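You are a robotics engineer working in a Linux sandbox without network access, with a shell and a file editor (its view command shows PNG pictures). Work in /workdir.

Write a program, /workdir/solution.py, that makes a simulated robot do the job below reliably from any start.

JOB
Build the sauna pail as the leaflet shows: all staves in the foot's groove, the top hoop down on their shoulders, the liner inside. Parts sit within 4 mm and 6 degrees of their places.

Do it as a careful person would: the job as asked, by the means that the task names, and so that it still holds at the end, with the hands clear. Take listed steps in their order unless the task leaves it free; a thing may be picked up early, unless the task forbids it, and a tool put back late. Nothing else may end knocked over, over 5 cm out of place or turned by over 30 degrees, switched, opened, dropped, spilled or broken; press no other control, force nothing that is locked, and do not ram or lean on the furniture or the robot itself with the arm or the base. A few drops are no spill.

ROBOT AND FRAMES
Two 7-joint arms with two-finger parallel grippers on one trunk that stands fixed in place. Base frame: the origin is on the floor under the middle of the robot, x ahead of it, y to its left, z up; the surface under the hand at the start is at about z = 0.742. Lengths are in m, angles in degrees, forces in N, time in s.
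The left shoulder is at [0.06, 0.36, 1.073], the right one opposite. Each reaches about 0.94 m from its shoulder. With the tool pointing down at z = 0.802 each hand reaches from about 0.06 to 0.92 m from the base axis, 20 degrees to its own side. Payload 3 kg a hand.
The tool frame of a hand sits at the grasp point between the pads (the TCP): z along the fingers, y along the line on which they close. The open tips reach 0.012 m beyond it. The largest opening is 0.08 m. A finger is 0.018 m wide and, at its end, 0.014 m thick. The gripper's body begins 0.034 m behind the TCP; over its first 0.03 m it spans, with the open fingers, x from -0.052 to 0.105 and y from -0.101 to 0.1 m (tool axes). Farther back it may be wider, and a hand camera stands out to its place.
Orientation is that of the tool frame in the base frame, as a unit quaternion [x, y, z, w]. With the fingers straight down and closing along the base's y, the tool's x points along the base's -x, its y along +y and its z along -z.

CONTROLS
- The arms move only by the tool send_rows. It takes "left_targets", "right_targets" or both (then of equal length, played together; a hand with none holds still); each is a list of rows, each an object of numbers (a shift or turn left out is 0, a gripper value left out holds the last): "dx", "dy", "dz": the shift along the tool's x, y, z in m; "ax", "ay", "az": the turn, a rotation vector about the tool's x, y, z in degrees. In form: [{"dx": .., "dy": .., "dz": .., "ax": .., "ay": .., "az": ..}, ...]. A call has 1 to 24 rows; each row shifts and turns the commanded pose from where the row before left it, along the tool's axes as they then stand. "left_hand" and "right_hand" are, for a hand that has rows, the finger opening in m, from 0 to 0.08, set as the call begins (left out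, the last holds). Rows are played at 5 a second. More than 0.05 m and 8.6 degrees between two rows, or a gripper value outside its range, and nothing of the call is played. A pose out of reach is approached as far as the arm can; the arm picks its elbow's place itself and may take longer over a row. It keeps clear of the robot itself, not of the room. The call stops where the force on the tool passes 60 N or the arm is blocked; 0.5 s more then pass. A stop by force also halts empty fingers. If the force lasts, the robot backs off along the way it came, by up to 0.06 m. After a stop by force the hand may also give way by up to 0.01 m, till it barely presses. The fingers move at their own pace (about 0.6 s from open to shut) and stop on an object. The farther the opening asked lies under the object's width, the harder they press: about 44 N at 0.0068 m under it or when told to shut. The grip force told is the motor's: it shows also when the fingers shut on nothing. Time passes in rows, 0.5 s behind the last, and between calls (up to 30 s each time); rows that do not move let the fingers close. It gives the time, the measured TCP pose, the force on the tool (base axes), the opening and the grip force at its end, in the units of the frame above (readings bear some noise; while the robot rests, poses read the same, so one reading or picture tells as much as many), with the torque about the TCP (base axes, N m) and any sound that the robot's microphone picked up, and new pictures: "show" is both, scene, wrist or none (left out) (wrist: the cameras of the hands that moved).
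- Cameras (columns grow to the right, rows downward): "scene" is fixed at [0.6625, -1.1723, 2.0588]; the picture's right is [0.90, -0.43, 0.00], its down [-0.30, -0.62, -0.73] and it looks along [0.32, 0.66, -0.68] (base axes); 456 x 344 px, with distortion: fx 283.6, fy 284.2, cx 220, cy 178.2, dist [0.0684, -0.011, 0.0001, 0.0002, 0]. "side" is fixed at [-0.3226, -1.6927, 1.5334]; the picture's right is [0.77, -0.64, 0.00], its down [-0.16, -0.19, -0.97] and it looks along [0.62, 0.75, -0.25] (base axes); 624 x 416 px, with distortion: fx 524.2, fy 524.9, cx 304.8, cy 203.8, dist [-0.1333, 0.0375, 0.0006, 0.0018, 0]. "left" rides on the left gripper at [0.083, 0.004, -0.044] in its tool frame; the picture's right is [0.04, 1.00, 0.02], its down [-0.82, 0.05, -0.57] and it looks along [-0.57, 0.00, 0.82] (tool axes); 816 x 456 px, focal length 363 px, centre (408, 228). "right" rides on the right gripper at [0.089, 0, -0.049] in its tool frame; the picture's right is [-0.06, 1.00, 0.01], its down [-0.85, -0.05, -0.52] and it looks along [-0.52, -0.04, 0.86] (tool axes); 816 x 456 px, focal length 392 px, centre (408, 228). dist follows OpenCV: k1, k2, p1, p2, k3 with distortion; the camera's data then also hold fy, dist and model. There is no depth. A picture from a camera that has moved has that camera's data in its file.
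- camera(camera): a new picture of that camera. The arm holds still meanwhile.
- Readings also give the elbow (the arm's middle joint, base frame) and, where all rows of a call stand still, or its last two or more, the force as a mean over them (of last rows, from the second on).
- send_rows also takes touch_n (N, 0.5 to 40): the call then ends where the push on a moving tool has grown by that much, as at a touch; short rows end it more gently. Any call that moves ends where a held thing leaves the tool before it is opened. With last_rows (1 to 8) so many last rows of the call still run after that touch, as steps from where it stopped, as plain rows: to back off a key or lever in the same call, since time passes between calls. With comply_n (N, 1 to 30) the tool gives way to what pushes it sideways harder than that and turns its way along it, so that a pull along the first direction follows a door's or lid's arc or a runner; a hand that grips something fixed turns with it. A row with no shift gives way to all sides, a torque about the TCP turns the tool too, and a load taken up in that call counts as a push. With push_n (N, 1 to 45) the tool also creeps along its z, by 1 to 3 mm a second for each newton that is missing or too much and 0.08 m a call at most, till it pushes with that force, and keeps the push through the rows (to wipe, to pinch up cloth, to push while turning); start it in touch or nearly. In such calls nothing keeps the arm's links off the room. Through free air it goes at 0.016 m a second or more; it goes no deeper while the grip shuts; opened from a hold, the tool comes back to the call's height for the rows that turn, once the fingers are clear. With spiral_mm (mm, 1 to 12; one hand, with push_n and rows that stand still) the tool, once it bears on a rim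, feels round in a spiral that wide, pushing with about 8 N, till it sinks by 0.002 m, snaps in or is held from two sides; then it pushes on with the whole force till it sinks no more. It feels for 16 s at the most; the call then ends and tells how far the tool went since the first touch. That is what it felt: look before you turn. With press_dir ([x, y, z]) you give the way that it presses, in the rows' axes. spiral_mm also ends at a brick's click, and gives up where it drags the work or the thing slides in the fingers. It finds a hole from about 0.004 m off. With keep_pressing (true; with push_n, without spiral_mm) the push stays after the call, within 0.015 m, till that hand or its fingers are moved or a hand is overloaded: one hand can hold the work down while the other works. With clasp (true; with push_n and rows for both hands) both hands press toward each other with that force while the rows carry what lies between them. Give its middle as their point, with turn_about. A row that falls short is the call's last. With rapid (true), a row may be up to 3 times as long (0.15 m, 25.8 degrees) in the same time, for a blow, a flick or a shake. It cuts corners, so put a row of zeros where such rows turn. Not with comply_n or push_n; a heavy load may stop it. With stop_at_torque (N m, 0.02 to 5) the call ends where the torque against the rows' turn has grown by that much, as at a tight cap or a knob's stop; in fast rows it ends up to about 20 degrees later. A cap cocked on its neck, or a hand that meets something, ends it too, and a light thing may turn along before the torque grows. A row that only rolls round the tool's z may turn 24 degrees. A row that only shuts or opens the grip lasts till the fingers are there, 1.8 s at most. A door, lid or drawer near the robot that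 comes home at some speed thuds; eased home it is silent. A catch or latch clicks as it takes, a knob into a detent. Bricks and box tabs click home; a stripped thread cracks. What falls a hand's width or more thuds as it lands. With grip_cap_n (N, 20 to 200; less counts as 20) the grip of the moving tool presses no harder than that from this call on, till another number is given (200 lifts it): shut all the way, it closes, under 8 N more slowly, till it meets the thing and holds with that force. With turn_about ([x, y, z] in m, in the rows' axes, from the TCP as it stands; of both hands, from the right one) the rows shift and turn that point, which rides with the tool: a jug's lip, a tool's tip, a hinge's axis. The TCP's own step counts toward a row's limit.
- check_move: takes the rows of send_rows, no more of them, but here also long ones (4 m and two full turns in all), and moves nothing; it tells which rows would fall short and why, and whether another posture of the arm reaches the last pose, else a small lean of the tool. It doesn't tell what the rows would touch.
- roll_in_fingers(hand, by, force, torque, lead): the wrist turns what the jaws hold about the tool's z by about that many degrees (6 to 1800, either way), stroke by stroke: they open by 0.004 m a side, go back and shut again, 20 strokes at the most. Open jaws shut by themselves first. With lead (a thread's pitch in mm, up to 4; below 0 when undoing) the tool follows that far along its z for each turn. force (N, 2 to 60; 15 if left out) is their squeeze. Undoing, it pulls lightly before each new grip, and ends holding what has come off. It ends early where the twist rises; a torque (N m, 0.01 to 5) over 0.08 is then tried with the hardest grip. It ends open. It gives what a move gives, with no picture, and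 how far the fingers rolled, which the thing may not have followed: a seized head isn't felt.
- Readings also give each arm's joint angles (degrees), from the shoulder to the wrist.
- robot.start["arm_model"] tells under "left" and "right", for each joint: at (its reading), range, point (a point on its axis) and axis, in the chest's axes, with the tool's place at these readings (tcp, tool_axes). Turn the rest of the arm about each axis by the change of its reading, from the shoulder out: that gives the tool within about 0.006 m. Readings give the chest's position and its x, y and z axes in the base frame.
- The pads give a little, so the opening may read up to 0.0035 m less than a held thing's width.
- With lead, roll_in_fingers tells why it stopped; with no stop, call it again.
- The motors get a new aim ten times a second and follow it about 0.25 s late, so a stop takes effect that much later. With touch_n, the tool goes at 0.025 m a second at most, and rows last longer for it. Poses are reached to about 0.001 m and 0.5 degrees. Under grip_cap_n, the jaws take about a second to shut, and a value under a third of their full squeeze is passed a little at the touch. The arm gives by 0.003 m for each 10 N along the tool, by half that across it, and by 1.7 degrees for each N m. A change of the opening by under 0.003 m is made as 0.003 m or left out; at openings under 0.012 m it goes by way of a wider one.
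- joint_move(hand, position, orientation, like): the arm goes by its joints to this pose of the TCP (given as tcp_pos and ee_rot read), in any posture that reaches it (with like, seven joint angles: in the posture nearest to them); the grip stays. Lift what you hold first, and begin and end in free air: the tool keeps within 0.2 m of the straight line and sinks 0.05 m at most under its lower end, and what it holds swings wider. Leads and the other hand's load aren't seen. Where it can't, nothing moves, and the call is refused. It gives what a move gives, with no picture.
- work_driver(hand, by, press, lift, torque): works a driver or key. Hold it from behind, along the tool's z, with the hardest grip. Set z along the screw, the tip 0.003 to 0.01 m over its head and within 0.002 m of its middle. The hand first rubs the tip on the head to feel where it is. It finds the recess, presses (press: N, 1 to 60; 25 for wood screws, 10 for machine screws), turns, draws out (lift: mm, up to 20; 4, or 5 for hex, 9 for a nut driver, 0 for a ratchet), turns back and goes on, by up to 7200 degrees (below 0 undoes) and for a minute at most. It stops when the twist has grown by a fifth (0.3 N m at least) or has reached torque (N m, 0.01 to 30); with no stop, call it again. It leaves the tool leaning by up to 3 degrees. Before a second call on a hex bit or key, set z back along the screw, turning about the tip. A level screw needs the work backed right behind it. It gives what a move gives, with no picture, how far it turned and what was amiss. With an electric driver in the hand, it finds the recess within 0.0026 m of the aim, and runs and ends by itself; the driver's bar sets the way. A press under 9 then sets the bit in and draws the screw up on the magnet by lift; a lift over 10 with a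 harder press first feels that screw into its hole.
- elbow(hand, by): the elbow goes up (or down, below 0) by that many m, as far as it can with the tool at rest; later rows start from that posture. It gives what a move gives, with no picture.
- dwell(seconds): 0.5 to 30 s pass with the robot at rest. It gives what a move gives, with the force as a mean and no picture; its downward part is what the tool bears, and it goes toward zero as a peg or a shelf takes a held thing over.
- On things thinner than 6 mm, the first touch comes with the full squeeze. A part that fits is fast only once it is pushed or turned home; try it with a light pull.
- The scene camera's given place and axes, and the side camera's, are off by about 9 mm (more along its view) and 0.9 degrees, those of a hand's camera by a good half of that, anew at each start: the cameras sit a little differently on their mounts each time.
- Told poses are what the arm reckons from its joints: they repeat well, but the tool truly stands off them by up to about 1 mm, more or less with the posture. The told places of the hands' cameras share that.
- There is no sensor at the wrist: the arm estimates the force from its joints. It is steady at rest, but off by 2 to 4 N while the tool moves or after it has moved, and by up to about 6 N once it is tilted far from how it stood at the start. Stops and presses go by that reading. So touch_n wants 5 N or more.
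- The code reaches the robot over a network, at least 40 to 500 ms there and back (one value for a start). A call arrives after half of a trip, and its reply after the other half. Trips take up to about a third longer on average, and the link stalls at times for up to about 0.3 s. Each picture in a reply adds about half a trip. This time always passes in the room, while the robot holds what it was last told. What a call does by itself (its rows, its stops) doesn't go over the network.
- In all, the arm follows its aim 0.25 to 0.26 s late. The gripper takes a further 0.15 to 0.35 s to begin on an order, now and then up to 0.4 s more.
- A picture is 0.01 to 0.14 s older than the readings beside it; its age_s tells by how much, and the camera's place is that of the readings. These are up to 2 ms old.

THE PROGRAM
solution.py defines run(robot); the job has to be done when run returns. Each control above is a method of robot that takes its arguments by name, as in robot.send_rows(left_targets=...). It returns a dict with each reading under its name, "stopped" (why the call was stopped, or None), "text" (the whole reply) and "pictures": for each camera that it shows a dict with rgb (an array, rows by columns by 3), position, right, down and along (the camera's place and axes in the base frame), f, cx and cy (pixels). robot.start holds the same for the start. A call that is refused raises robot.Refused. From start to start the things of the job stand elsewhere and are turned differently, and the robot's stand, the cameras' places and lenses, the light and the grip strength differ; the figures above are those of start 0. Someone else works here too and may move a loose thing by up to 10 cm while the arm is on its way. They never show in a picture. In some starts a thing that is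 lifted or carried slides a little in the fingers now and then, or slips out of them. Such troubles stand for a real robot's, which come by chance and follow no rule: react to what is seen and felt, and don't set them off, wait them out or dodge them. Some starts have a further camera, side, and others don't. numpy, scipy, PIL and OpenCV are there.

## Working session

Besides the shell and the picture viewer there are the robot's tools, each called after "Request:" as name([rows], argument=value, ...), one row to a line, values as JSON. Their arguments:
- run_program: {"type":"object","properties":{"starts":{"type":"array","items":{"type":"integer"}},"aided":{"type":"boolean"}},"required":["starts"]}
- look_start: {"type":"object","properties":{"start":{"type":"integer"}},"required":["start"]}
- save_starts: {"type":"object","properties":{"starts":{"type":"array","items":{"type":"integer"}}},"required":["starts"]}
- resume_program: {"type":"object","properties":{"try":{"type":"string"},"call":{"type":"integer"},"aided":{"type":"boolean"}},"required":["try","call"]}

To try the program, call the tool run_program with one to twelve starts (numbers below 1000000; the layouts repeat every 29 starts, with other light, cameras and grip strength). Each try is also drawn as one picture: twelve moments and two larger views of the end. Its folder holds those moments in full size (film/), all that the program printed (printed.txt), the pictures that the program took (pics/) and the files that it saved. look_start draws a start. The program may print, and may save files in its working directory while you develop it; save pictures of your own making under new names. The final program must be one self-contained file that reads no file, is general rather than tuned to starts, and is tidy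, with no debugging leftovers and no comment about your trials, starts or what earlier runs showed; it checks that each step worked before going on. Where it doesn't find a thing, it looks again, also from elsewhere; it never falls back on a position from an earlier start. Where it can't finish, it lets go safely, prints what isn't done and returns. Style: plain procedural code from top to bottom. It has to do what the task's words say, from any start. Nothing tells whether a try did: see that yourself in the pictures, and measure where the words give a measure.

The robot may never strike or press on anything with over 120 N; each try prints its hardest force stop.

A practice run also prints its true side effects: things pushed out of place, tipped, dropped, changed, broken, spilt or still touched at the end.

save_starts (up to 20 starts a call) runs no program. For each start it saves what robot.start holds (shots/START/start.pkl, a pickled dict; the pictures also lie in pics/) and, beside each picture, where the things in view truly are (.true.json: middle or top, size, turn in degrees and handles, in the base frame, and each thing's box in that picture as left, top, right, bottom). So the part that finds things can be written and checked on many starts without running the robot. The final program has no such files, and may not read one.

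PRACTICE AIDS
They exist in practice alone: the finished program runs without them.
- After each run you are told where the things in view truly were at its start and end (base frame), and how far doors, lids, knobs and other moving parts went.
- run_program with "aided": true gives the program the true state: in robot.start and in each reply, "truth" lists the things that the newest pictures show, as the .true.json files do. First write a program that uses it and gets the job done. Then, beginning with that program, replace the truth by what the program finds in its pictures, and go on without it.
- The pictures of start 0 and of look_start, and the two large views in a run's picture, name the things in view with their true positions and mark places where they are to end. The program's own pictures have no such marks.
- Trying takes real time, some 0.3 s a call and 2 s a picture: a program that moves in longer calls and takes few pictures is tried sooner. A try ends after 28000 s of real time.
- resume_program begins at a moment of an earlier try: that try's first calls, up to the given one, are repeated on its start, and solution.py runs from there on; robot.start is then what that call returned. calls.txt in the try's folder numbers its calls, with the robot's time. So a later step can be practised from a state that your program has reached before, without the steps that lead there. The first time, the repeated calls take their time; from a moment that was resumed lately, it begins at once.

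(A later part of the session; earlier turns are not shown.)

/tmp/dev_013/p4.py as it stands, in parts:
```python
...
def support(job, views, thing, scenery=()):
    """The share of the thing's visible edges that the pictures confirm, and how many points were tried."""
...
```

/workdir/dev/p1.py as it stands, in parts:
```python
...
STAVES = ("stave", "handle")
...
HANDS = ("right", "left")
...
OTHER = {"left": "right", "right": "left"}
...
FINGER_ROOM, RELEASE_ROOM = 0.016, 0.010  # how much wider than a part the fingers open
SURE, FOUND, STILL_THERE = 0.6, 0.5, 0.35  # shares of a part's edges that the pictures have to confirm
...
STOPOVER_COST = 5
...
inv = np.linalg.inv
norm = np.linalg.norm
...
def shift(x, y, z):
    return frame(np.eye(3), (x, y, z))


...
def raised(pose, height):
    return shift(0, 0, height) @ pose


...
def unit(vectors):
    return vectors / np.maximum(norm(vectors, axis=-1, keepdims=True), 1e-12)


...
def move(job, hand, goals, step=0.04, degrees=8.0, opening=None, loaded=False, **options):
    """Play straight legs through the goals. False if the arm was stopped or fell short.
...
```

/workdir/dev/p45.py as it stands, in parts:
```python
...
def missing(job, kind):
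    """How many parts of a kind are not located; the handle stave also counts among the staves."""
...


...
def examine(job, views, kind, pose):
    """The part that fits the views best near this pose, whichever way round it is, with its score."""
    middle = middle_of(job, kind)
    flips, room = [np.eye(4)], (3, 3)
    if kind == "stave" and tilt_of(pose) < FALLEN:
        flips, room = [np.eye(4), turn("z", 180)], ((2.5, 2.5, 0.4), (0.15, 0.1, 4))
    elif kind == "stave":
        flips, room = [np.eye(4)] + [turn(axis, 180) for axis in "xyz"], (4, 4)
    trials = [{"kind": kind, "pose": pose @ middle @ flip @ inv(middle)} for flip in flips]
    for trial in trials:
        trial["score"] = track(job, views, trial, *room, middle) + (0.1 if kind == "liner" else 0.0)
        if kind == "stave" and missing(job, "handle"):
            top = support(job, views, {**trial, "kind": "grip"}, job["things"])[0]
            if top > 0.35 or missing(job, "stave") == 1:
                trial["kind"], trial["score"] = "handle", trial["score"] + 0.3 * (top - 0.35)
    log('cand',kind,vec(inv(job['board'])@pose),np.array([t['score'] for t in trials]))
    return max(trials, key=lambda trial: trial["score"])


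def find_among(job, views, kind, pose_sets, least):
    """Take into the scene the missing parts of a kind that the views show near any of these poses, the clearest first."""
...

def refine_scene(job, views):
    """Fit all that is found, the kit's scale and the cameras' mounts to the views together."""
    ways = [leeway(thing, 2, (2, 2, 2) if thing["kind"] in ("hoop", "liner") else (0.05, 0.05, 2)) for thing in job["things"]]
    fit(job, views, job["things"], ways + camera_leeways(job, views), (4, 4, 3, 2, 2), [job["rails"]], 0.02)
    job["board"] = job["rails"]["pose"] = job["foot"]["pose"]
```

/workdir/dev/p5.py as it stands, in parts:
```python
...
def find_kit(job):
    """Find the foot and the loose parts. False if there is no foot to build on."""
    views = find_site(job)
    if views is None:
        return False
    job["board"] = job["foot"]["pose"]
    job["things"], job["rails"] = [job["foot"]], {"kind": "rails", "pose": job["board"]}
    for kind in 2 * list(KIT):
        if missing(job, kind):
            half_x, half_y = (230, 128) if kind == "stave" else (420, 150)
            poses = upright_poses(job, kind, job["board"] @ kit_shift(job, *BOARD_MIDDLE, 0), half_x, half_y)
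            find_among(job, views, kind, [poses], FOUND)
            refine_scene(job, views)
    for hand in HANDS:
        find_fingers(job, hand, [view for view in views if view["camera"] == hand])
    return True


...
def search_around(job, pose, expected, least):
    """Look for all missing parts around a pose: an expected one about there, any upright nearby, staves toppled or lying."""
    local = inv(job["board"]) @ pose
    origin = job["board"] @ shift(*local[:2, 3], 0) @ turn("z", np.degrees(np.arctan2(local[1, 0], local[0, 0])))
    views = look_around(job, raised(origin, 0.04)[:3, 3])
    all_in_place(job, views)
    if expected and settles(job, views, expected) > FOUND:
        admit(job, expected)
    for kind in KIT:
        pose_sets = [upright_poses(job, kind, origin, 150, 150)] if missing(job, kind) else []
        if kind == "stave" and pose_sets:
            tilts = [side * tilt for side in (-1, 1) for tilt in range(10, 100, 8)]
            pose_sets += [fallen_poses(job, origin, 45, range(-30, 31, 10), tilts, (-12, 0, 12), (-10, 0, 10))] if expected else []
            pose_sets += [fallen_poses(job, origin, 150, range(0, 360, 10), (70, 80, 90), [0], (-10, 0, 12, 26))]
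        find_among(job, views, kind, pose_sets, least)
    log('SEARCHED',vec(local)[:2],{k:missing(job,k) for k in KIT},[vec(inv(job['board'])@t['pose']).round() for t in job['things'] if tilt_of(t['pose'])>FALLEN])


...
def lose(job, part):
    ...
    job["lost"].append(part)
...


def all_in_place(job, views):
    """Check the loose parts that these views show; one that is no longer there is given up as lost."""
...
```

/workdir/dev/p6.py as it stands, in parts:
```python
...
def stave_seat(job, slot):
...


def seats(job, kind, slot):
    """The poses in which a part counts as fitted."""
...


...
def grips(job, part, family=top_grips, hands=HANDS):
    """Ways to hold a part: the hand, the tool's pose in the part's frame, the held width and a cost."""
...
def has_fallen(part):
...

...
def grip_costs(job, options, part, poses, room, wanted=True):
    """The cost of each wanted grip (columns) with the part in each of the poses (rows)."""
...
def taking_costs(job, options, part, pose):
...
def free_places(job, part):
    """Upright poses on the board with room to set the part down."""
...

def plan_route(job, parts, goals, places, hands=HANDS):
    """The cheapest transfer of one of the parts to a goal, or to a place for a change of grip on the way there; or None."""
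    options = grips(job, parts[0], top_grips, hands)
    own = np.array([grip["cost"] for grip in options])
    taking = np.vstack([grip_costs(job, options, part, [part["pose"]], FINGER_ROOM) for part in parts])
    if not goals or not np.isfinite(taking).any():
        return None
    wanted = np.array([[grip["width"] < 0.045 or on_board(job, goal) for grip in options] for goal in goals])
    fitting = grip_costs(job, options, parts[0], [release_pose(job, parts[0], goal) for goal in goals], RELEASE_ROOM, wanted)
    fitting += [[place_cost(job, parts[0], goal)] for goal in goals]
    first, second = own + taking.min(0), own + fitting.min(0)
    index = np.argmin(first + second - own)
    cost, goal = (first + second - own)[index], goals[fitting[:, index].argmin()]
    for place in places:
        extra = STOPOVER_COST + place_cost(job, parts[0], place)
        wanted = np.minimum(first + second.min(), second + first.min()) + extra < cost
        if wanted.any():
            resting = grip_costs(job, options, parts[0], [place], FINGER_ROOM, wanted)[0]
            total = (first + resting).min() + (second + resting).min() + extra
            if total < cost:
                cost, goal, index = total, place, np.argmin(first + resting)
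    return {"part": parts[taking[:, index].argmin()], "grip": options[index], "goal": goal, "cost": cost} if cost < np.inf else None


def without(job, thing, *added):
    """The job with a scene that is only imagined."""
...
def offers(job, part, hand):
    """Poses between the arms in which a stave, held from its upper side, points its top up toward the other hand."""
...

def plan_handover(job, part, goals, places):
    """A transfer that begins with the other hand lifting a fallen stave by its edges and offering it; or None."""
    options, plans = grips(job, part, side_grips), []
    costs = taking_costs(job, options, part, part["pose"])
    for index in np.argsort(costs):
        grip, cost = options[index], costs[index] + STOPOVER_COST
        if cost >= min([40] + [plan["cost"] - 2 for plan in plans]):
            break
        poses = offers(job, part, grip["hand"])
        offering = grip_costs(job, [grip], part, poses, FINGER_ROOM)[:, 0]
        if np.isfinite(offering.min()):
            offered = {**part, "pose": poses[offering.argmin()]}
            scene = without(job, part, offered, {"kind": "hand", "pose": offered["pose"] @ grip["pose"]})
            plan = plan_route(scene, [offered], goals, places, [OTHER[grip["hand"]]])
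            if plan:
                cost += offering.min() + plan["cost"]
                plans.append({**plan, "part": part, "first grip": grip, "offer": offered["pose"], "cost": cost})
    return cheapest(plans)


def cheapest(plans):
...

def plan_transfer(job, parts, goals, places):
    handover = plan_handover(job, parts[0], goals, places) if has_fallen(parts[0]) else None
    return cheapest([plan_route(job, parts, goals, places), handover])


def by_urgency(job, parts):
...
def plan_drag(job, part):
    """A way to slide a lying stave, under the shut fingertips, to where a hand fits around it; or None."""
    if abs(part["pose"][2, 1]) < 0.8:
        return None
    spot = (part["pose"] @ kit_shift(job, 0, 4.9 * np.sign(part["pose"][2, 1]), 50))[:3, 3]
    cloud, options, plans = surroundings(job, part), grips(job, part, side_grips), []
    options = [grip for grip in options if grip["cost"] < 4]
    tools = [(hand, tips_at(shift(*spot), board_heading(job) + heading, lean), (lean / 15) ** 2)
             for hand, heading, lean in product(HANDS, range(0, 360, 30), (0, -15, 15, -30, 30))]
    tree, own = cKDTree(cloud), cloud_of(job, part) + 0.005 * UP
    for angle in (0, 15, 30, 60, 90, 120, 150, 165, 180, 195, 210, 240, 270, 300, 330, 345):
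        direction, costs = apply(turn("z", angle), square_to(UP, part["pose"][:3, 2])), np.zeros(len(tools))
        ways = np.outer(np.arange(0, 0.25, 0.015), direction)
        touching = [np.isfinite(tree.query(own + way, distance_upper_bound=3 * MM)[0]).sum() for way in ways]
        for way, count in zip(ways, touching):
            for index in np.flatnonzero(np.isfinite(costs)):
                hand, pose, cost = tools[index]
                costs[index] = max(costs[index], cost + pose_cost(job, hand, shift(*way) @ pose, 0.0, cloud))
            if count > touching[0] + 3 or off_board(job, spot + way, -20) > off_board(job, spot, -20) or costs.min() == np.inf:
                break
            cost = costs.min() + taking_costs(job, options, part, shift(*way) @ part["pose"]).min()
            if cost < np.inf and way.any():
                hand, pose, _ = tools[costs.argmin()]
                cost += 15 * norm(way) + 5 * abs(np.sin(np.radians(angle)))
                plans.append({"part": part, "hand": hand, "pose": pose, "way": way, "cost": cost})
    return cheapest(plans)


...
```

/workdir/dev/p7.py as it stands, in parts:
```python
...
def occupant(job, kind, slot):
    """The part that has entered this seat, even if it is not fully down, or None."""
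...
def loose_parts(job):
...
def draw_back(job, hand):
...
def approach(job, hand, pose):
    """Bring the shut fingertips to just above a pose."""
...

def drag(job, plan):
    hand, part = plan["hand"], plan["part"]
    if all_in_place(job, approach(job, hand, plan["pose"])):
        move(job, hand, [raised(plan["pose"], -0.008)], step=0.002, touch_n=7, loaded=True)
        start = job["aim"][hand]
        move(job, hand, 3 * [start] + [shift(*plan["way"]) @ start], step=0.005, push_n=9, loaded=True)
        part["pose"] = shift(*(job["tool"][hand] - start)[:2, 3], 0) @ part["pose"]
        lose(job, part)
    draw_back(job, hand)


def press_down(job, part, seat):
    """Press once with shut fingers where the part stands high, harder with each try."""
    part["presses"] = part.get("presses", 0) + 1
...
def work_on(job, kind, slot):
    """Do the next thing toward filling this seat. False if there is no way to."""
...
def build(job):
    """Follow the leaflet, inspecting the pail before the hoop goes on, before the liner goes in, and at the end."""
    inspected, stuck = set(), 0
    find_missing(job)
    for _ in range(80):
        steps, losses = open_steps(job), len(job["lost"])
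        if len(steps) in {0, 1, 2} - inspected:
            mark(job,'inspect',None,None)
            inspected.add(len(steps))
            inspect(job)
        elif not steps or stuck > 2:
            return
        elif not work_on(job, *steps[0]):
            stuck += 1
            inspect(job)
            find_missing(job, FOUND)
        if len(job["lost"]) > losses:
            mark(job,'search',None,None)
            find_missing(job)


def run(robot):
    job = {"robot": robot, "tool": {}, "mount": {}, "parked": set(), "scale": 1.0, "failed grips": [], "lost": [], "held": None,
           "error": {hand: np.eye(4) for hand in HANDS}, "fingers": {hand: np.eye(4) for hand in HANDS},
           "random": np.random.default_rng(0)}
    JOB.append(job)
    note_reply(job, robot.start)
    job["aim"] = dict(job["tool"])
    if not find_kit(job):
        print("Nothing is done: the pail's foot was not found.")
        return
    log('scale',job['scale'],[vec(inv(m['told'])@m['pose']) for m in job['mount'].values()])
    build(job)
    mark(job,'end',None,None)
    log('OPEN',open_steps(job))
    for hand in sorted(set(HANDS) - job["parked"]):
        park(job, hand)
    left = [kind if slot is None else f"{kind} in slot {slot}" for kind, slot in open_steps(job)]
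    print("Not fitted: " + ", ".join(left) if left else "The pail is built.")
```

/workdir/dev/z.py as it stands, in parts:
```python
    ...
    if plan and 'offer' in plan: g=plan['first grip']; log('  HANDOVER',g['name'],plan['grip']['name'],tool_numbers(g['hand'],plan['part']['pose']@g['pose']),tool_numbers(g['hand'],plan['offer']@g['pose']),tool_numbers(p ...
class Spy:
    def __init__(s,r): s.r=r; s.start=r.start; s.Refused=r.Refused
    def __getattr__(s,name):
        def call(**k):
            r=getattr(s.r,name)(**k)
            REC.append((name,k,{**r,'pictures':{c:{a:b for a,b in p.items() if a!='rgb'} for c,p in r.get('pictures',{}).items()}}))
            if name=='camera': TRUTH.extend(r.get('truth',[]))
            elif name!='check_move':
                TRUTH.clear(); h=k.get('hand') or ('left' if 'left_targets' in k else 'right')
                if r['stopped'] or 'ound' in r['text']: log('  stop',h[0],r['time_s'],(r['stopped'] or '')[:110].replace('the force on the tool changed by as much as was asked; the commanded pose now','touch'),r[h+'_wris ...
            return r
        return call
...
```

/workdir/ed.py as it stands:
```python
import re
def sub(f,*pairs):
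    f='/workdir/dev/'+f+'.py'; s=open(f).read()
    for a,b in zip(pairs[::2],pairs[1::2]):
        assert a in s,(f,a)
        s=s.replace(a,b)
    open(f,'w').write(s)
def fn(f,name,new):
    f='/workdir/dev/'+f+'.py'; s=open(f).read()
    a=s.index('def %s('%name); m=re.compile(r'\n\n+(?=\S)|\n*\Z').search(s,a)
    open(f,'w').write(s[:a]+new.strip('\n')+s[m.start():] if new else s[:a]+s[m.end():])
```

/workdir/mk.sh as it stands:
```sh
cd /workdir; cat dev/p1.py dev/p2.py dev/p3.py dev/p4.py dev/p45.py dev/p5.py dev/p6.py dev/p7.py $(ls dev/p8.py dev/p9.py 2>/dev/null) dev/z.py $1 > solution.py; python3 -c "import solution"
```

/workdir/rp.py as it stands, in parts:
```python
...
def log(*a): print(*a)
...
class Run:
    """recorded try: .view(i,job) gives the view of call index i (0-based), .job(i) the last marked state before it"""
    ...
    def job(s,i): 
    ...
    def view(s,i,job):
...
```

View /workdir/m.png

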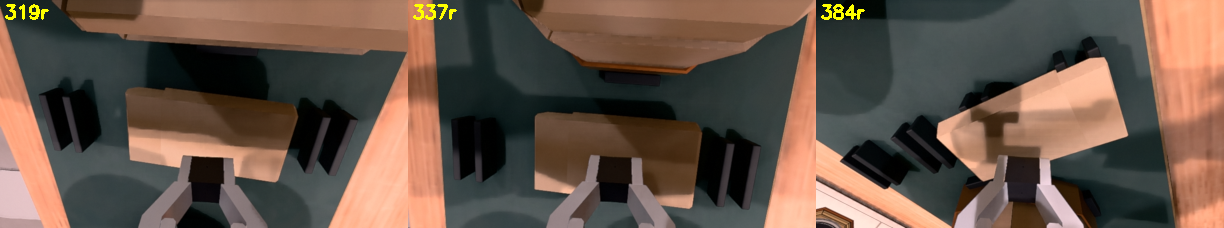

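```bash
cd /workdir && cat > e2.py <<'E'
from ed import *
sub('p45','''        if kind == "stave" and missing(job, "handle"):
            top = support(job, views, {**trial, "kind": "grip"}, job["things"])[0]
            if top > 0.35 or missing(job, "stave") == 1:
                trial["kind"], trial["score"] = "handle", trial["score"] + 0.3 * (top - 0.35)
''','''        if kind == "stave" and missing(job, "handle"):
            trial["score"] += 0.3 * max(0, support(job, views, {**trial, "kind": "grip"}, job["things"])[0] - 0.35)
''','''def refine_scene(''','''def tell_handle(job, views):
    """Of the loose staves, the long one is that on top of which all views so far show a handle most clearly."""
    staves = [part for part in loose_parts(job) if part["kind"] in STAVES]
    if staves and not occupant(job, "handle", 0):
        for part in staves:
            part["kind"] = "stave"
        for part in staves:
            quality, tried = support(job, views, {**part, "kind": "grip"}, job["things"])
            part["handle edges"] = np.add(part.get("handle edges", (0, 5)), (quality * tried, tried))
        shares = [np.divide(*part["handle edges"]) for part in staves]
        log('handle',np.sort(shares)[::-1])
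        if max(shares) > FOUND or not missing(job, "stave"):
            staves[np.argmax(shares)]["kind"] = "handle"


def refine_scene(''')
sub('p5','''            find_among(job, views, kind, [poses], FOUND)
''','''            find_among(job, views, kind, [poses], FOUND)
            tell_handle(job, views)
''','''        find_among(job, views, kind, pose_sets, least)
''','''        find_among(job, views, kind, pose_sets, least)
    tell_handle(job, views)
''')
fn('p6','plan_handover','''
def plan_handover(job, part, giver, goals, places):
    """A transfer that begins with this hand lifting a fallen stave by its edges and offering it to the other; or None."""
    options, poses, plans = grips(job, part, side_grips, [giver]), offers(job, part, giver), []
    taking = taking_costs(job, options, part, part["pose"])
    costs = taking + grip_costs(job, options, part, poses, FINGER_ROOM, np.isfinite(taking))
    for index in np.argsort(costs.min(0))[:4]:
        grip, offered, cost = options[index], {**part, "pose": poses[costs[:, index].argmin()]}, costs[:, index].min()
        scene = without(job, part, offered, {"kind": "hand", "pose": offered["pose"] @ grip["pose"]})
        plan = plan_route(scene, [offered], goals, places, [OTHER[giver]]) if cost < np.inf else None
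        if plan:
            plans.append({**plan, "part": part, "first grip": grip, "offer": offered["pose"], "cost": cost + STOPOVER_COST + plan["cost"]})
    return cheapest(plans)
''')
fn('p6','plan_transfer','''
def plan_transfer(job, parts, goals, places):
    handovers = [plan_handover(job, parts[0], giver, goals, places) for giver in HANDS if has_fallen(parts[0])]
    return cheapest([plan_route(job, parts, goals, places)] + handovers)
''')
sub('p6','''                cost += 15 * norm(way) + 5 * abs(np.sin(np.radians(angle)))
                plans.append({"part": part, "hand": hand, "pose": pose, "way": way, "cost": cost})''',
'''                in_vain = sum(norm(spot - tried["spot"]) < 0.015 and direction @ unit(tried["way"]) > 0.7 for tried in job["drags"])
                cost += 15 * norm(way) + 5 * abs(np.sin(np.radians(angle))) + 5 * in_vain
                plans.append({"part": part, "hand": hand, "pose": pose, "spot": spot, "way": way, "cost": cost})''')
fn('p7','drag','''
def drag(job, plan):
    """Slide a lying stave along the planned way, but only so far that the fingertips stay on it should it catch."""
    hand, part, way = plan["hand"], plan["part"], plan["way"] * min(1, 0.035 / norm(plan["way"]))
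    job["drags"].append(plan)
    if all_in_place(job, approach(job, hand, plan["pose"])):
        move(job, hand, [raised(plan["pose"], -0.008)], step=0.002, touch_n=7, loaded=True)
        start = job["aim"][hand]
        move(job, hand, 3 * [start] + [shift(*way) @ start], step=0.004, push_n=9, touch_n=22, loaded=True)
        part["pose"] = shift(*(job["tool"][hand] - start)[:2, 3], 0) @ part["pose"]
        lose(job, part)
    draw_back(job, hand)
''')
sub('p7','"lost": [], "held": None,','"drags": [], "lost": [], "held": None,',
'''        elif not work_on(job, *steps[0]):
            stuck += 1''','''        elif work_on(job, *steps[0]):
            inspected.discard(0)
        else:
            stuck += 1''')
sub('z','''            r=getattr(s.r,name)(**k)''','''            if LIMIT[0] and (len(REC)>LIMIT[0] or time.time()-T0>LIMIT[1]): LIMIT[0]=0; raise Trouble
            if time.process_time()-CPU[0]>60: log('SLOW',round(time.process_time()-CPU[0]))
            r=getattr(s.r,name)(**k); CPU[0]=time.process_time()''','class Spy:','LIMIT=[900,4000]; T0=time.time(); CPU=[0]\nclass Spy:')
E
python3 e2.py && cat t17.py && cat > t33.py <<'E'
from rp import *
import ut
for d in sys.argv[1:]:
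    R=Run(d); job=R.job(0); job['things']=[t for t in job['things']]
    # views of the survey, in the frame of the finished calibration
    job['error']={h:np.eye(4) for h in HANDS}
    V=[R.view(i,job) for i in R.cams[:12]]
    ut.log=lambda *a:None
    refine_scene(job,V)
    ut.log=lambda *a:print(d,*a)
    tell_handle(job,V)
E
(python3 t33.py 020_start{29,32,33,35,37,43,45} 016_start{1,2,9,10,12,17} > /tmp/a & python3 t33.py 017_start{0,3,4,5,6,7,8,11,13,14,15,16} > /tmp/b; wait; cat /tmp/a /tmp/b)
```

```text
from rp import *
verbose='-v' in sys.argv
ut.log=lambda *a: (verbose or a[0]!='cand') and print('   ',*a)
for s in sys.argv[1:]:
    if s=='-v': continue
    if '_' in s: R=Run(s); job=R.fresh(); V=[R.view(i,job) for i in R.cams[:12]]; T=R.truth(R.cams[:12]); k=0; B=job['board']
    else: job,V,T,k=load(f'runs/011_start{s}/views.pkl'); B=find_board(job,V[:-12]); V=V[-12:]
    ut.find_board=lambda *a:B; ut.survey=lambda job,h:[v for v in V if v['camera']==h]
    t0=time.time(); ff=ut.find_fingers; ut.find_fingers=lambda job,h,v:ff({**job,"mount":dict(job["mount"])},h,v); find_kit(job,None); ut.find_fingers=ff
    d=np.array([min(((t['pose']-u['pose'])[:3,3]*1e3 for u in T),key=norm) for t in job['things'] if t['kind']!='hoop'])
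    print(s,round(k,3),round(job['scale'],3),len(job['things']),d.mean(0),d.std(0),np.array([support(job,V,t,others(job,t))[0] for t in job['things']]),round(time.time()-t0),flush=True)
020_start29 handle [0.77 0.33 0.26 0.26 0.25 0.22 0.21 0.21]
020_start32 handle [0.8  0.23 0.22 0.22 0.19 0.17 0.16 0.16]
020_start33 handle [0.77 0.26 0.25 0.25 0.23 0.2  0.2  0.17]
020_start35 handle [0.7  0.26 0.23 0.2  0.19 0.18 0.17 0.15]
020_start37 handle [0.79 0.28 0.26 0.24 0.23 0.22 0.21 0.19]
020_start43 handle [0.84 0.3  0.26 0.24 0.22 0.22 0.21 0.19]
020_start45 handle [0.75 0.24 0.21 0.21 0.21 0.18 0.17 0.15]
016_start1 handle [0.7  0.25 0.23 0.22 0.21 0.2  0.18 0.17]
016_start2 handle [0.81 0.26 0.26 0.25 0.22 0.21 0.2  0.17]
016_start9 handle [0.73 0.25 0.23 0.21 0.21 0.19 0.18 0.18]
016_start10 handle [0.72 0.27 0.26 0.21 0.2  0.2  0.18 0.18]
016_start12 handle [0.69 0.23 0.22 0.21 0.21 0.2  0.17 0.14]
016_start17 handle [0.75 0.31 0.26 0.25 0.23 0.23 0.2  0.19]
017_start0 handle [0.74 0.22 0.22 0.2  0.17 0.16 0.14 0.14]
017_start3 handle [0.69 0.25 0.25 0.23 0.19 0.19 0.18 0.17]
017_start4 handle [0.7  0.26 0.26 0.23 0.23 0.21 0.19 0.19]
017_start5 handle [0.79 0.27 0.26 0.25 0.24 0.24 0.23 0.23]
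017_start6 handle [0.77 0.27 0.27 0.25 0.25 0.22 0.21 0.19]
017_start7 handle [0.79 0.25 0.24 0.24 0.21 0.21 0.21 0.16]
017_start8 handle [0.73 0.24 0.23 0.22 0.22 0.21 0.17 0.16]
017_start11 handle [0.72 0.24 0.23 0.21 0.18 0.18 0.17 0.16]
017_start13 handle [0.77 0.27 0.23 0.19 0.18 0.17 0.14 0.11]
017_start14 handle [0.8  0.26 0.26 0.25 0.22 0.2  0.19 0.14]
017_start15 handle [0.69 0.27 0.26 0.22 0.22 0.22 0.16 0.15]
017_start16 handle [0.69 0.27 0.24 0.23 0.23 0.22 0.22 0.21]
```

```bash
cd /workdir && (cat dev/x5.py; echo "LIMIT[:]=[700,1500]") > /tmp/x.py && sh mk.sh /tmp/x.py
```

```text
(no output)
```

Request:
run_program(starts=[29,40,45], aided=true)

```text
start 29: the program ran to its end; ended at 220 s after 95 calls; force stops 0; side effects: none; picture: runs/021_start29/film.png
truly, at the start (base frame, m): long handle stave middle [0.903, -0.147, 0.839], turned 79.0 degrees; pail stave middle [0.826, -0.418, 0.806], turned -104.0 degrees; pail stave middle [0.761, -0.418, 0.806], turned -113.0 degrees; pail stave middle [0.725, -0.397, 0.806], turned 79.0 degrees; pail stave middle [0.662, -0.385, 0.806], turned 79.0 degrees; pail stave middle [0.715, -0.111, 0.806], turned 79.0 degrees; pail stave middle [0.778, -0.123, 0.806], turned 79.0 degrees; pail stave middle [0.821, -0.123, 0.806], turned 82.0 degrees; copper top hoop middle [0.813, 0.069, 0.762], turned 86.0 degrees; black pail liner middle [0.651, -0.575, 0.804], turned -40.0 degrees; pail foot middle [0.801, -0.27, 0.768], turned -101.0 degrees; pail work board middle [0.783, -0.266, 0.756], turned -101.0 degrees
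truly, at the end (base frame, m): long handle stave middle [0.982, -0.158, 0.77], turned 82.0 degrees; pail stave middle [0.826, -0.418, 0.806], turned -104.0 degrees; pail stave middle [0.761, -0.418, 0.806], turned -113.0 degrees; pail stave middle [0.725, -0.397, 0.806], turned 79.0 degrees; pail stave middle [0.662, -0.385, 0.806], turned 79.0 degrees; pail stave middle [0.715, -0.111, 0.806], turned 79.0 degrees; pail stave middle [0.778, -0.123, 0.806], turned 79.0 degrees; pail stave middle [0.821, -0.123, 0.806], turned 82.0 degrees; copper top hoop middle [0.813, 0.069, 0.762], turned 86.0 degrees; black pail liner middle [0.651, -0.575, 0.804], turned -40.0 degrees; folded blue t-shirt middle [0.589, -0.946, 0.773], turned -100.0 degrees; folded yellow t-shirt middle [0.6, -0.944, 0.752], turned -102.0 degrees
Not fitted: handle in slot 0, stave in slot 1, stave in slot 2, stave in slot 3, stave in slot 4, stave in slot 7, stave in slot 6, stave in slot 5, hoop, liner

start 40: the program ran to its end; ended at 1051 s after 451 calls; force stops 0; side effects: none; picture: runs/021_start40/film.png
truly, at the start (base frame, m): long handle stave middle [0.626, 0.094, 0.843], turned 101.0 degrees; pail stave middle [0.845, -0.195, 0.81], turned -91.0 degrees; pail stave middle [0.779, -0.201, 0.81], turned -90.0 degrees; pail stave middle [0.713, -0.193, 0.81], turned 89.0 degrees; pail stave middle [0.647, -0.193, 0.81], turned 89.0 degrees; pail stave middle [0.83, 0.074, 0.81], turned -89.0 degrees; pail stave middle [0.717, 0.095, 0.81], turned 89.0 degrees; pail stave middle [0.782, 0.095, 0.81], turned -91.0 degrees; copper top hoop middle [0.728, 0.292, 0.764], turned -119.0 degrees; black pail liner middle [0.781, -0.369, 0.808], turned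 11.0 degrees; folded blue t-shirt middle [0.679, -0.753, 0.774], turned -89.0 degrees
truly, at the end (base frame, m): long handle stave middle [0.837, -0.05, 0.847], turned 90.0 degrees; pail stave middle [0.818, -0.001, 0.814], turned 135.0 degrees; pail stave middle [0.72, -0.098, 0.814], turned -45.0 degrees; pail stave middle [0.817, -0.098, 0.814], turned 45.0 degrees; pail stave middle [0.768, -0.118, 0.814], turned 0.0 degrees; pail stave middle [0.769, 0.02, 0.814], turned 180.0 degrees; pail stave middle [0.703, 0.101, 0.778], turned 91.0 degrees; pail stave middle [0.7, -0.048, 0.814], turned -90.0 degrees; copper top hoop middle [0.728, 0.292, 0.764], turned -119.0 degrees; black pail liner middle [0.781, -0.369, 0.808], turned 11.0 degrees; pail foot middle [0.768, -0.049, 0.77], turned -90.0 degrees; pail work board middle [0.748, -0.049, 0.758], turned -91.0 degrees

start 45: the program ran to its end; ended at 1110 s after 499 calls; force stops 0; side effects: the hand isn't clear of pl liner; picture: runs/021_start45/film.png
truly, at the start (base frame, m): long handle stave middle [0.704, 0.149, 0.84], turned -81.0 degrees; pail stave middle [0.873, -0.112, 0.807], turned -81.0 degrees; pail stave middle [0.81, -0.122, 0.807], turned -81.0 degrees; pail stave middle [0.719, -0.13, 0.807], turned 111.0 degrees; pail stave middle [0.682, -0.141, 0.807], turned 99.0 degrees; pail stave middle [0.64, 0.139, 0.807], turned -83.0 degrees; pail stave middle [0.832, 0.168, 0.807], turned 99.0 degrees; pail stave middle [0.742, 0.172, 0.807], turned -68.0 degrees; copper top hoop middle [0.602, 0.293, 0.762], turned -104.0 degrees; black pail liner middle [0.924, -0.201, 0.805], turned -100.0 degrees; pail foot middle [0.776, 0.017, 0.768], turned -81.0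 degrees; pail work board middle [0.757, 0.014, 0.756], turned -81.0 degrees
truly, at the end (base frame, m): long handle stave middle [0.842, 0.026, 0.844], turned 98.0 degrees; pail stave middle [0.784, -0.11, 0.775], turned -82.0 degrees; pail stave middle [0.765, 0.083, 0.811], turned -172.0 degrees; pail stave middle [0.83, -0.024, 0.811], turned 53.0 degrees; pail stave middle [0.785, -0.05, 0.811], turned 8.0 degrees; pail stave middle [0.736, -0.038, 0.811], turned -36.0 degrees; pail stave middle [0.816, 0.071, 0.811], turned 143.0 degrees; pail stave middle [0.71, 0.006, 0.811], turned -82.0 degrees; copper top hoop middle [0.602, 0.293, 0.762], turned -104.0 degrees; black pail liner middle [0.798, -0.277, 0.805], turned -99.0 degrees; pail foot middle [0.776, 0.016, 0.768], turned -82.0 degrees; pail work board middle [0.756, 0.014, 0.756], turned -82.0 degrees; pail leaflet middle [1.05, 0.107, 0.874], turned -82.0 degrees; red t-shirt middle [0.98, -0.479, 0.773], its own corners (two of the hem, then the upper outer ends) [[0.903, -0.496, 0.743], [0.973, -0.476, 0.743], [1.044, -0.569, 0.742], [0.915, -0.412, 0.742]], the middle of its top edge [1.066, -0.489, 0.746], 21% lying open
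```

```bash
cd /workdir; cat > lg2.sh <<'E'
for d in "$@"; do echo "## $d"; awk '/TIPPING/{f=1} f' runs/$d/log.txt | grep -E "TIPPING|FAILED|LOST|SEARCHED|DRAG|PUT DOWN|SHORT|REFUSED|HANDOVER|ound|UNWIND|60 N|passed|blocked|SLOW|TROUBLE|CRASH|OPEN" | sed -E "s/  +/ /g; s/\[ /[/g; s/array//g; s/\{'stave': (.), 'hoop': (.), 'liner': (.)\}/\1\2\3/; s/\.,//g; s/(LOST [a-z]+ [^ ]+ [^ ]+).*/\1/; s/(HANDOVER .*\)) .*/\1/; s/(SHORT [^]]*\]).*/\1/; s/SEARCHED \[[^]]*\]/SEARCHED/" | cut -c1-130; done
E
sh lg2.sh 021_start29 021_start40 021_start45
```

```text
## 021_start29
[47] TIPPING handle 1 [-139.79 76.04 -0.04 -0.04 0.1 -179.89]
[49] SHORT right [-8.6 0.67 -3.78 -0.06 3.93 -0.12]
[50] SHORT right [-15.6 0.71 15.28 0.14 3.44 -0.21]
[52] FAILED False
[56] LOST handle [-126.31 71.42
[67] SEARCHED 000 [([-139 70 23 4 -130 -121.])]
[94] OPEN [('handle', 0), ('stave', 1), ('stave', 2), ('stave', 3), ('stave', 4), ('stave', 7), ('stave', 6), ('stave', 5), ('hoop
## 021_start40
[184] TIPPING stave 1 [-144.7 -53.08 0.23 0.01 0.01 -179.95]
[189] FAILED False
[195] LOST stave [-141.12 -58.08
[204] SEARCHED 000 [([-143 -56 22 -0 -126 -128.])]
[315] DRAG left [0.01 -60. -0.02] 1.2 [0.77 0.09 0.79 -90.74 -0. 0. ]
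[321] LOST stave [-143.12 -89.04
[322] SHORT left [0.3 -0.34 5.48 0.08 -0.08 -0.4 ]
[332] SEARCHED 000 [([-143 -81 22 -0 -126 -128.])]
[332] DRAG left [0.07 -45. -0.01] 1.0 [0.74 0.09 0.79 -90.74 -0. 0. ]
[338] LOST stave [-143.13 -114.39
[339] SHORT left [0.47 0.2 5.48 0.16 -0. 0.08]
[349] SEARCHED 000 [([-142 -110 22 0 -126 -128.])]
[349] DRAG left [0.01 -15. -0. ] 0.7 [0.71 0.09 0.79 -90.74 -0. 0. ]
[355] LOST stave [-141.51 -121.91
[356] SHORT left [-0.27 0.34 7.4 0. 0.32 -0.16]
[366] SEARCHED 000 [([-142 -116 22 0 126 128.])]
[366] DRAG left [0.08 15. 0. ] 1.8 [0.71 0.09 0.8 -90.74 -0. 0. ]
[372] LOST stave [-140.8 -102.22
[373] SHORT left [0.53 -1.33 4.9 0.08 0.08 0. ]
[383] SEARCHED 000 [([-142 -114 22 0 127 128.])]
[383] DRAG left [-26.05 -14.88 -0. ] 4.8 [0.71 0.09 0.8 -90.74 -0. 0. ]
[389] LOST stave [-166.97 -127.84
[400] SEARCHED 000 [([-157 -123 22 2 -125 -128.])]
[400] DRAG left [0.35 -15. -0. ] 0.2 [0.7 0.11 0.8 -0.74 -0. -0. ]
[406] LOST stave [-157.89 -134.95
[407] SHORT left [0.05 0.25 5.22 0.12 0.23 -0.11]
[417] SEARCHED 000 [([-157 -129 22 1 -125 -128.])]
[417] DRAG left [-0.34 15. 0. ] 1.4 [0.69 0.11 0.8 -90.74 -0. 0. ]
[423] LOST stave [-156.45 -113.78
[434] SEARCHED 000 [([-157 -119 22 2 -126 -128.])]
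[434] DRAG left [13.16 -7.2 -0. ] 4.6 [0.7 0.11 0.79 -90.74 -0. 0. ]
[440] LOST stave [-144.78 -124.27
[441] SHORT left [0.12 -0.24 5.1 0.08 -0.08 0. ]
[448] TROUBLE
## 021_start45
[268] TIPPING stave 1 [141.89 77.42 0.17 0.06 0.02 -0.21]
[273] FAILED False
[279] LOST stave [132.44 90.82
[288] SEARCHED 000 [([134 -30 24 2 126 125.])]
[288] DRAG right [-8.42 -149.76 -0.03] 8.7 [0.82 -0.12 0.79 -81.56 29.67 4.41]
[288] SLOW 90
[295] LOST stave [128.66 -63.42
[296] SHORT right [0.08 -1.21 6.65 -0.26 0.04 0.02]
[306] SEARCHED 000 [([129 -63 21 2 123 128.])]
[306] DRAG right [-5.55 -119.87 -0.02] 5.5 [0.78 -0.12 0.79 68.44 13.95 -5.51]
[312] LOST stave [125.59 -88.14
[323] SEARCHED 000 [([130 -64 20 -1 123 130.])]
[323] DRAG right [-0.46 -120. -0.02] 9.8 [0.78 -0.11 0.79 68.44 13.95 -5.51]
[329] LOST stave [128.91 -93.15
[330] SHORT right [0.37 0.65 9.46 0.06 0.07 -0.26]
[340] SEARCHED 000 [([129 -64 21 -1 124 129.])]
[340] DRAG right [-0.61 -120. -0.02] 14.6 [0.78 -0.11 0.79 68.44 13.95 -5.51]
[346] LOST stave [127.7 -94.46
[347] SHORT right [1.32 0.67 8.76 -0.03 0. -0.25]
[357] SEARCHED 000 [([129 -64 22 -1 124 128.])]
[357] DRAG right [-0.83 -120. -0.02] 19.4 [0.78 -0.11 0.79 68.44 13.95 -5.51]
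[363] LOST stave [126.51 -95.76
[364] SHORT right [0.61 0.82 8.83 0.06 -0.52 -0.07]
[374] SEARCHED 000 [([128 -64 22 -1 124 129.])]
[374] DRAG right [-0.76 -120. -0.02] 24.6 [0.78 -0.11 0.79 68.44 13.95 -5.51]
[380] LOST stave [127.05 -91.83
[381] SHORT right [0.28 0.44 12.42 0.14 -0.03 -0.18]
[391] SEARCHED 000 [([128 -65 22 -1 124 129.])]
[391] DRAG right [-0.64 -120. -0.02] 29.8 [0.78 -0.11 0.79 68.44 13.95 -5.51]
[397] LOST stave [125.86 -92.98
[398] SHORT right [-0.11 0.26 9.74 0.22 0.04 -0.29]
[408] SEARCHED 000 [([127 -64 22 -1 124 128.])]
[408] DRAG right [-0.56 -120. -0.02] 35.0 [0.78 -0.11 0.79 68.44 13.95 -5.51]
[414] LOST stave [125.55 -92.18
[415] SHORT right [-0.58 0.39 10.9 -0.18 0.13 0.35]
[425] SEARCHED 000 [([127 -65 22 -1 124 128.])]
[425] DRAG right [-1.21 -119.99 -0.02] 40.0 [0.78 -0.11 0.79 68.44 13.95 -5.51]
[431] LOST stave [125.25 -93.79
[432] SHORT right [0.79 0.25 10.25 0.16 -0.36 0.49]
[442] SEARCHED 000 [([127 -65 21 -1 123 129.])]
[442] DRAG right [-0.55 -120. -0.02] 45.3 [0.78 -0.11 0.79 68.44 13.95 -5.51]
[448] LOST stave [125.22 -93.06
[449] SHORT right [0.9 0.66 10.63 0.09 0.06 -0.01]
[459] SEARCHED 000 [([127 -64 22 -1 124 129.])]
[459] DRAG right [-0.09 -120. -0.02] 50.5 [0.78 -0.11 0.79 68.44 13.95 -5.51]
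[465] LOST stave [125.64 -93.04
[466] SHORT right [0.46 0.63 10.02 0.07 0.06 -0.17]
[476] SEARCHED 000 [([127 -63 22 -2 124 129.])]
[476] DRAG right [0.11 -120. -0.02] 55.7 [0.78 -0.11 0.79 68.44 13.95 -5.51]
[482] LOST stave [125.98 -92.44
[483] SHORT right [1.52 0.08 9.32 0.09 -0.36 -0.08]
[493] SEARCHED 000 [([126 -63 23 -2 124 128.])]
[493] DRAG right [0.11 -120. -0.02] 60.7 [0.78 -0.11 0.79 68.44 13.95 -5.51]
[496] TROUBLE
```

```bash
cd /workdir && cat > t34.py <<'E'
from rp import *
import ut
R=Run(sys.argv[1]); slot=int(sys.argv[2])
for n in map(int,sys.argv[3:]):
    job=R.job(n); part=[t for t in loose_parts(job) if has_fallen(t)][0]; L=inv(job['board'])@part['pose']
    print(n,L[:3,3]*1e3,L[:3,2],L[:3,1])
    for giver in HANDS:
        o=grips(job,part,side_grips,[giver]); t=taking_costs(job,o,part,part['pose']); poses=offers(job,part,giver)
        c=t+grip_costs(job,o,part,poses,FINGER_ROOM,np.isfinite(t))
        t0=time.time(); p=plan_handover(job,part,giver,seats(job,part['kind'],slot),free_places(job,part))
        print('  ',giver,np.isfinite(t).sum(),[(o[i]['name'][2:],round(t[i],1),round(c[:,i].min(),1)) for i in np.argsort(t)[:3] if np.isfinite(t[i])],p and round(p['cost'],1),round(time.time()-t0))
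E
python3 t34.py 021_start40 5 349 366 400 417; python3 t34.py 021_start29 0 67;  python3 sv.py 021_start29 0.5 58-66 >/dev/null
```

```text
349 [-142.32 -110.01   21.96] [-0.    1.    0.02] [ 0.   -0.02  1.  ]
   right 82 [((0, 57.5, 8, 3), 0.8, 0.8), ((180, 57.5, -8, 3), 0.8, 0.8), ((180, 57.5, -8, 2), 1.1, 1.1)] None 7
   left 68 [((0, 57.5, 8, 3), 0.8, 0.8), ((180, 57.5, -8, 3), 0.8, 0.8), ((180, 57.5, 0, 2), 0.8, 0.8)] None 5
366 [-141.78 -115.94   22.1 ] [0.01 1.   0.02] [ 0.   -0.02  1.  ]
   right 94 [((0, 57.5, 8, 3), 1.2, 1.2), ((180, 57.5, -8, 3), 1.2, 1.2), ((180, 57.5, 0, 2), 1.3, 1.3)] None 7
   left 74 [((0, 57.5, 0, 3), 0.9, 0.9), ((180, 57.5, 0, 3), 0.9, 0.9), ((180, 57.5, -8, 3), 1.2, 1.2)] None 5
400 [-157.41 -123.14   21.94] [-0.02  1.    0.02] [ 0.   -0.02  1.  ]
   right 98 [((0, 57.5, 0, 2), 0.6, 0.6), ((180, 57.5, 0, 2), 0.6, 0.6), ((180, 57.5, -8, 2), 0.6, 0.6)] None 7
   left 84 [((0, 57.5, 0, 2), 0.4, 0.4), ((180, 57.5, 0, 2), 0.4, 0.4), ((0, 57.5, 8, 2), 0.6, 0.6)] None 4
417 [-157.39 -128.89   21.86] [-0.02  1.    0.02] [-0.   -0.02  1.  ]
   right 104 [((0, 57.5, 8, 3), 0.3, 0.3), ((180, 57.5, -8, 3), 0.3, 0.3), ((180, 57.5, 0, 3), 0.5, 0.5)] None 7
   left 88 [((0, 57.5, 0, 3), 0.0, 0.0), ((180, 57.5, 0, 3), 0.0, 0.0), ((0, 57.5, 8, 3), 0.3, 0.3)] None 4
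67 [-139.16   70.41   23.3 ] [-0.06  1.   -0.08] [-0.    0.08  1.  ]
   right 0 [] None 0
   left 0 [] None 0
```

View /workdir/m.png

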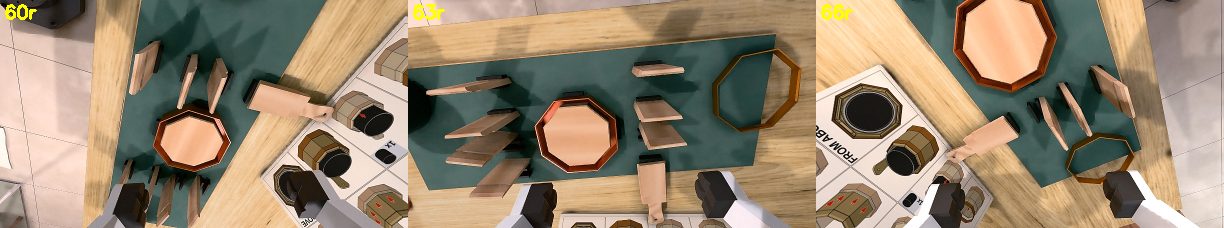

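```bash
cd /workdir && cat > t35.py <<'E'
from rp import *
R=Run('021_start40'); job=R.job(400); part=[t for t in loose_parts(job) if has_fallen(t)][0]
goal=stave_seat(job,5); P=free_places(job,part); print(len(P))
for giver in HANDS:
    o=grips(job,part,side_grips,[giver]); t=taking_costs(job,o,part,part['pose']); poses=offers(job,part,giver); g=o[t.argmin()]
    c=grip_costs(job,[g],part,poses,FINGER_ROOM)[:,0]
    op=grips(job,part,top_grips,[OTHER[giver]]); own=np.array([x['cost'] for x in op])
    f=own+grip_costs(job,op,part,[goal],RELEASE_ROOM,[[x['width']<.045 for x in op]])[0]
    print(giver,g['name'],'final',np.isfinite(f).sum(),[(op[i]['name'][2:],round(f[i],1)) for i in np.argsort(f)[:3]])
    out=[]
    for p,cc in zip(poses,c):
        off={**part,'pose':p}; sc=without(job,part,off,{'kind':'hand','pose':p@g['pose']})
        out.append((round(cc,1),round(taking_costs(sc,op,off,p).min(),1)))
    print(out)
E
python3 t35.py; grep "=====  *stave 5" runs/017_start11/log.txt | cut -c1-220
```

```text
55
right ('stave', 'right', 0, 57.5, 0, 2) final 76 [((0, 7.4, 0, 0), 0.0), ((0, 7.4, -8, 0), 0.2), ((0, 7.4, 8, 0), 0.2)]
[(0.0, 2.0), (0.0, 2.0), (0.0, inf), (0.1, 2.0), (0.0, 2.0), (inf, inf), (0.0, 2.0), (0.0, 2.0), (0.0, inf), (inf, 2.4), (inf, 2.4), (inf, inf), (0.0, inf), (0.0, 3.6), (0.0, inf)]
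left ('stave', 'left', 0, 57.5, 0, 2) final 54 [((180, 7.4, 0, 0), 0.0), ((180, 7.4, -8, 0), 0.2), ((180, 7.4, 0, 1), 0.3)]
[(0.0, 1.6), (0.0, 1.6), (0.0, inf), (0.0, 1.6), (0.0, 1.6), (0.0, inf), (0.1, 1.6), (0.0, 1.6), (inf, inf), (0.0, inf), (0.0, 3.6), (0.0, inf), (inf, 1.9), (inf, 1.9), (inf, inf)]
[231] ===== stave 5 left w 8 cost 8.3 stop [-125.   61.    1.] [  0.83   0.08   0.86 -89.4  -24.96  -0.37] [  0.63  -0.11   0.86  -0.82  -0.33 -25.01]
[259] ===== stave 5 right w 8 cost 0.0  [  62. -130.   90.] [  0.64  -0.11   0.86 179.26  -0.05  -0.01] [ 0.72 -0.    0.86 44.1   0.03 -0.02]
```

```bash
cd /workdir && cat > e3.py <<'E'
from ed import *
sub('p6','''def plan_route(job, parts, goals, places, hands=HANDS):
    """The cheapest transfer of one of the parts to a goal, or to a place for a change of grip on the way there; or None."""
    options = grips(job, parts[0], top_grips, hands)
    own = np.array([grip["cost"] for grip in options])
    taking = np.vstack([grip_costs(job, options, part, [part["pose"]], FINGER_ROOM) for part in parts])
''','''def plan_route(job, parts, goals, places, giver=None):
    """The cheapest transfer of one of the parts to a goal, or to a place for a change of grip on the way; or None.

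    The giver, if any, is the grip in which one hand offers the part.
    """
    options, scene = grips(job, parts[0]), job
    own = np.array([grip["cost"] for grip in options])
    if giver:
        scene = without(job, None, {"kind": "hand", "pose": parts[0]["pose"] @ giver["pose"]})
    wanted = [not giver or grip["hand"] != giver["hand"] for grip in options]
    taking = np.vstack([grip_costs(scene, options, part, [part["pose"]], FINGER_ROOM, wanted) for part in parts])
''','''        scene = without(job, part, offered, {"kind": "hand", "pose": offered["pose"] @ grip["pose"]})
        plan = plan_route(scene, [offered], goals, places, [OTHER[giver]]) if cost < np.inf else None
''','''        plan = plan_route(without(job, part, offered), [offered], goals, places, grip) if cost < np.inf else None
''')
E
python3 e3.py; python3 t34.py 021_start40 5 332 349 400
```

```text
332 [-143.    -81.38   22.19] [-0.    1.    0.01] [ 0.   -0.01  1.  ]
   right 37 [((180, 57.5, -15, 1), 2.5, 2.5), ((0, 57.5, 15, 1), 2.5, 2.5), ((180, 57.5, -8, 0), 3.1, 3.1)] 8.0 4
   left 25 [((180, 57.5, -15, 1), 2.9, 2.9), ((0, 57.5, 15, 1), 2.9, 2.9), ((180, 57.5, -8, 0), 3.1, 3.1)] 8.7 4
349 [-142.32 -110.01   21.96] [-0.    1.    0.02] [ 0.   -0.02  1.  ]
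   right 82 [((0, 57.5, 8, 3), 0.8, 0.8), ((180, 57.5, -8, 3), 0.8, 0.8), ((180, 57.5, -8, 2), 1.1, 1.1)] 6.4 5
   left 68 [((0, 57.5, 8, 3), 0.8, 0.8), ((180, 57.5, -8, 3), 0.8, 0.8), ((180, 57.5, 0, 2), 0.8, 0.8)] 6.7 5
400 [-157.41 -123.14   21.94] [-0.02  1.    0.02] [ 0.   -0.02  1.  ]
   right 98 [((0, 57.5, 0, 2), 0.6, 0.6), ((180, 57.5, 0, 2), 0.6, 0.6), ((180, 57.5, -8, 2), 0.6, 0.6)] 6.1 5
   left 84 [((0, 57.5, 0, 2), 0.4, 0.4), ((180, 57.5, 0, 2), 0.4, 0.4), ((0, 57.5, 8, 2), 0.6, 0.6)] 8.3 5
```

```bash
cd /workdir && python3 sv.py 021_start45 0.6 292-295 309-312 326-328 332-339 | sed 's/send_ //' | grep -v -E "0\.08\]|\[1\] |\[2\] "; python3 - <<'E'
from rp import *
R=Run('021_start45'); print(R.rec[328][2]['text'][:500]); 
for n in (306,323): print([(t['centre'],t['tilt']) for i in R.cams if n-4<i<n for t in R.rec[i][2]['truth'] if t['name']=='pail stave' and t['tilt']>20])
R=Run('021_start40')
for i,(n,k,r) in enumerate(R.rec):
    if 'push_n' in k: print(i,r['left_tcp_pos'],r['left_wrist_force'],(r['stopped'] or '')[:30])
E
```

```text
293 r [15, 7] [0.8174, -0.1169, 0.7937] 0.0 36.6 [1.5, -0.5, 2.1] stopped in row 14 (right hand): the force on the t
294 r [12, 9, 22] [0.7833, -0.1163, 0.7937] 0.0 36.3 [4.4, -0.1, 7.7] 
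295 r [4] [0.781, -0.1167, 0.818] 0.0 36.3 [0.6, 0.5, 1.3] 
310 r [14, 7] [0.7832, -0.1161, 0.7927] 0.0 35.3 [-0.1, -2.0, 0.0] stopped in row 13 (right hand): the force on the t
311 r [12, 9, 22] [0.758, -0.1161, 0.7912] 0.0 35.5 [-1.5, -2.1, 1.7] stopped in row 12 (right hand): the force on the t
312 r [4] [0.758, -0.1163, 0.8205] 0.0 35.7 [1.6, -0.6, -0.7] 
327 r [14, 7] [0.7824, -0.1162, 0.7927] 0.0 38.6 [-0.8, -1.4, 1.8] stopped in row 13 (right hand): the force on the t
328 r [12, 9, 22] [0.7533, -0.1194, 0.7913] 0.0 38.7 [10.3, -0.1, 9.0] 
time_s: 597.0
left_tcp_pos: [0.4526, 0.4381, 1.0314]
left_ee_rot: [0.432, 0.875, -0.096, 0.195]
left_wrist_force: [-0.1, -0.2, -0.2]
left_moment: [0.05, -0.07, -0.01]
left_gripper_width: 0.08
left_grip_force: 0.1
left_joint angles: [-23.5, -26.4, 4.8, 154.3, 35.1, 49.2, -94.3]
left_elbow: [0.0013, 0.3271, 1.393]
right_tcp_pos: [0.7533, -0.1194, 0.7913]
right_ee_rot: [-0.557, 0.82, 0.066, 0.115]
right_wrist_force: [10.3, -0.1, 9.0]
right_moment: [-0.01, -0.25, 0.27]
right_gripper_width: 0.0
right
[([0.787, -0.115, 0.775], 92)]
[([0.786, -0.114, 0.775], 93)]
320 [0.7335, 0.0937, 0.7946] [2.9, -1.1, 8.8] 
337 [0.708, 0.0938, 0.7945] [3.5, -1.1, 8.6] 
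354 [0.6997, 0.0921, 0.7944] [3.2, -0.7, 12.2] 
371 [0.7216, 0.0926, 0.7944] [-4.7, -0.3, 11.5] 
388 [0.6951, 0.1181, 0.7943] [1.6, -3.6, 7.6] 
405 [0.6872, 0.1113, 0.7948] [3.2, -0.1, 9.1] 
422 [0.7095, 0.1086, 0.7944] [-2.9, -0.8, 9.1] 
439 [0.6983, 0.0975, 0.7945] [0.5, 2.5, 7.1] 
```

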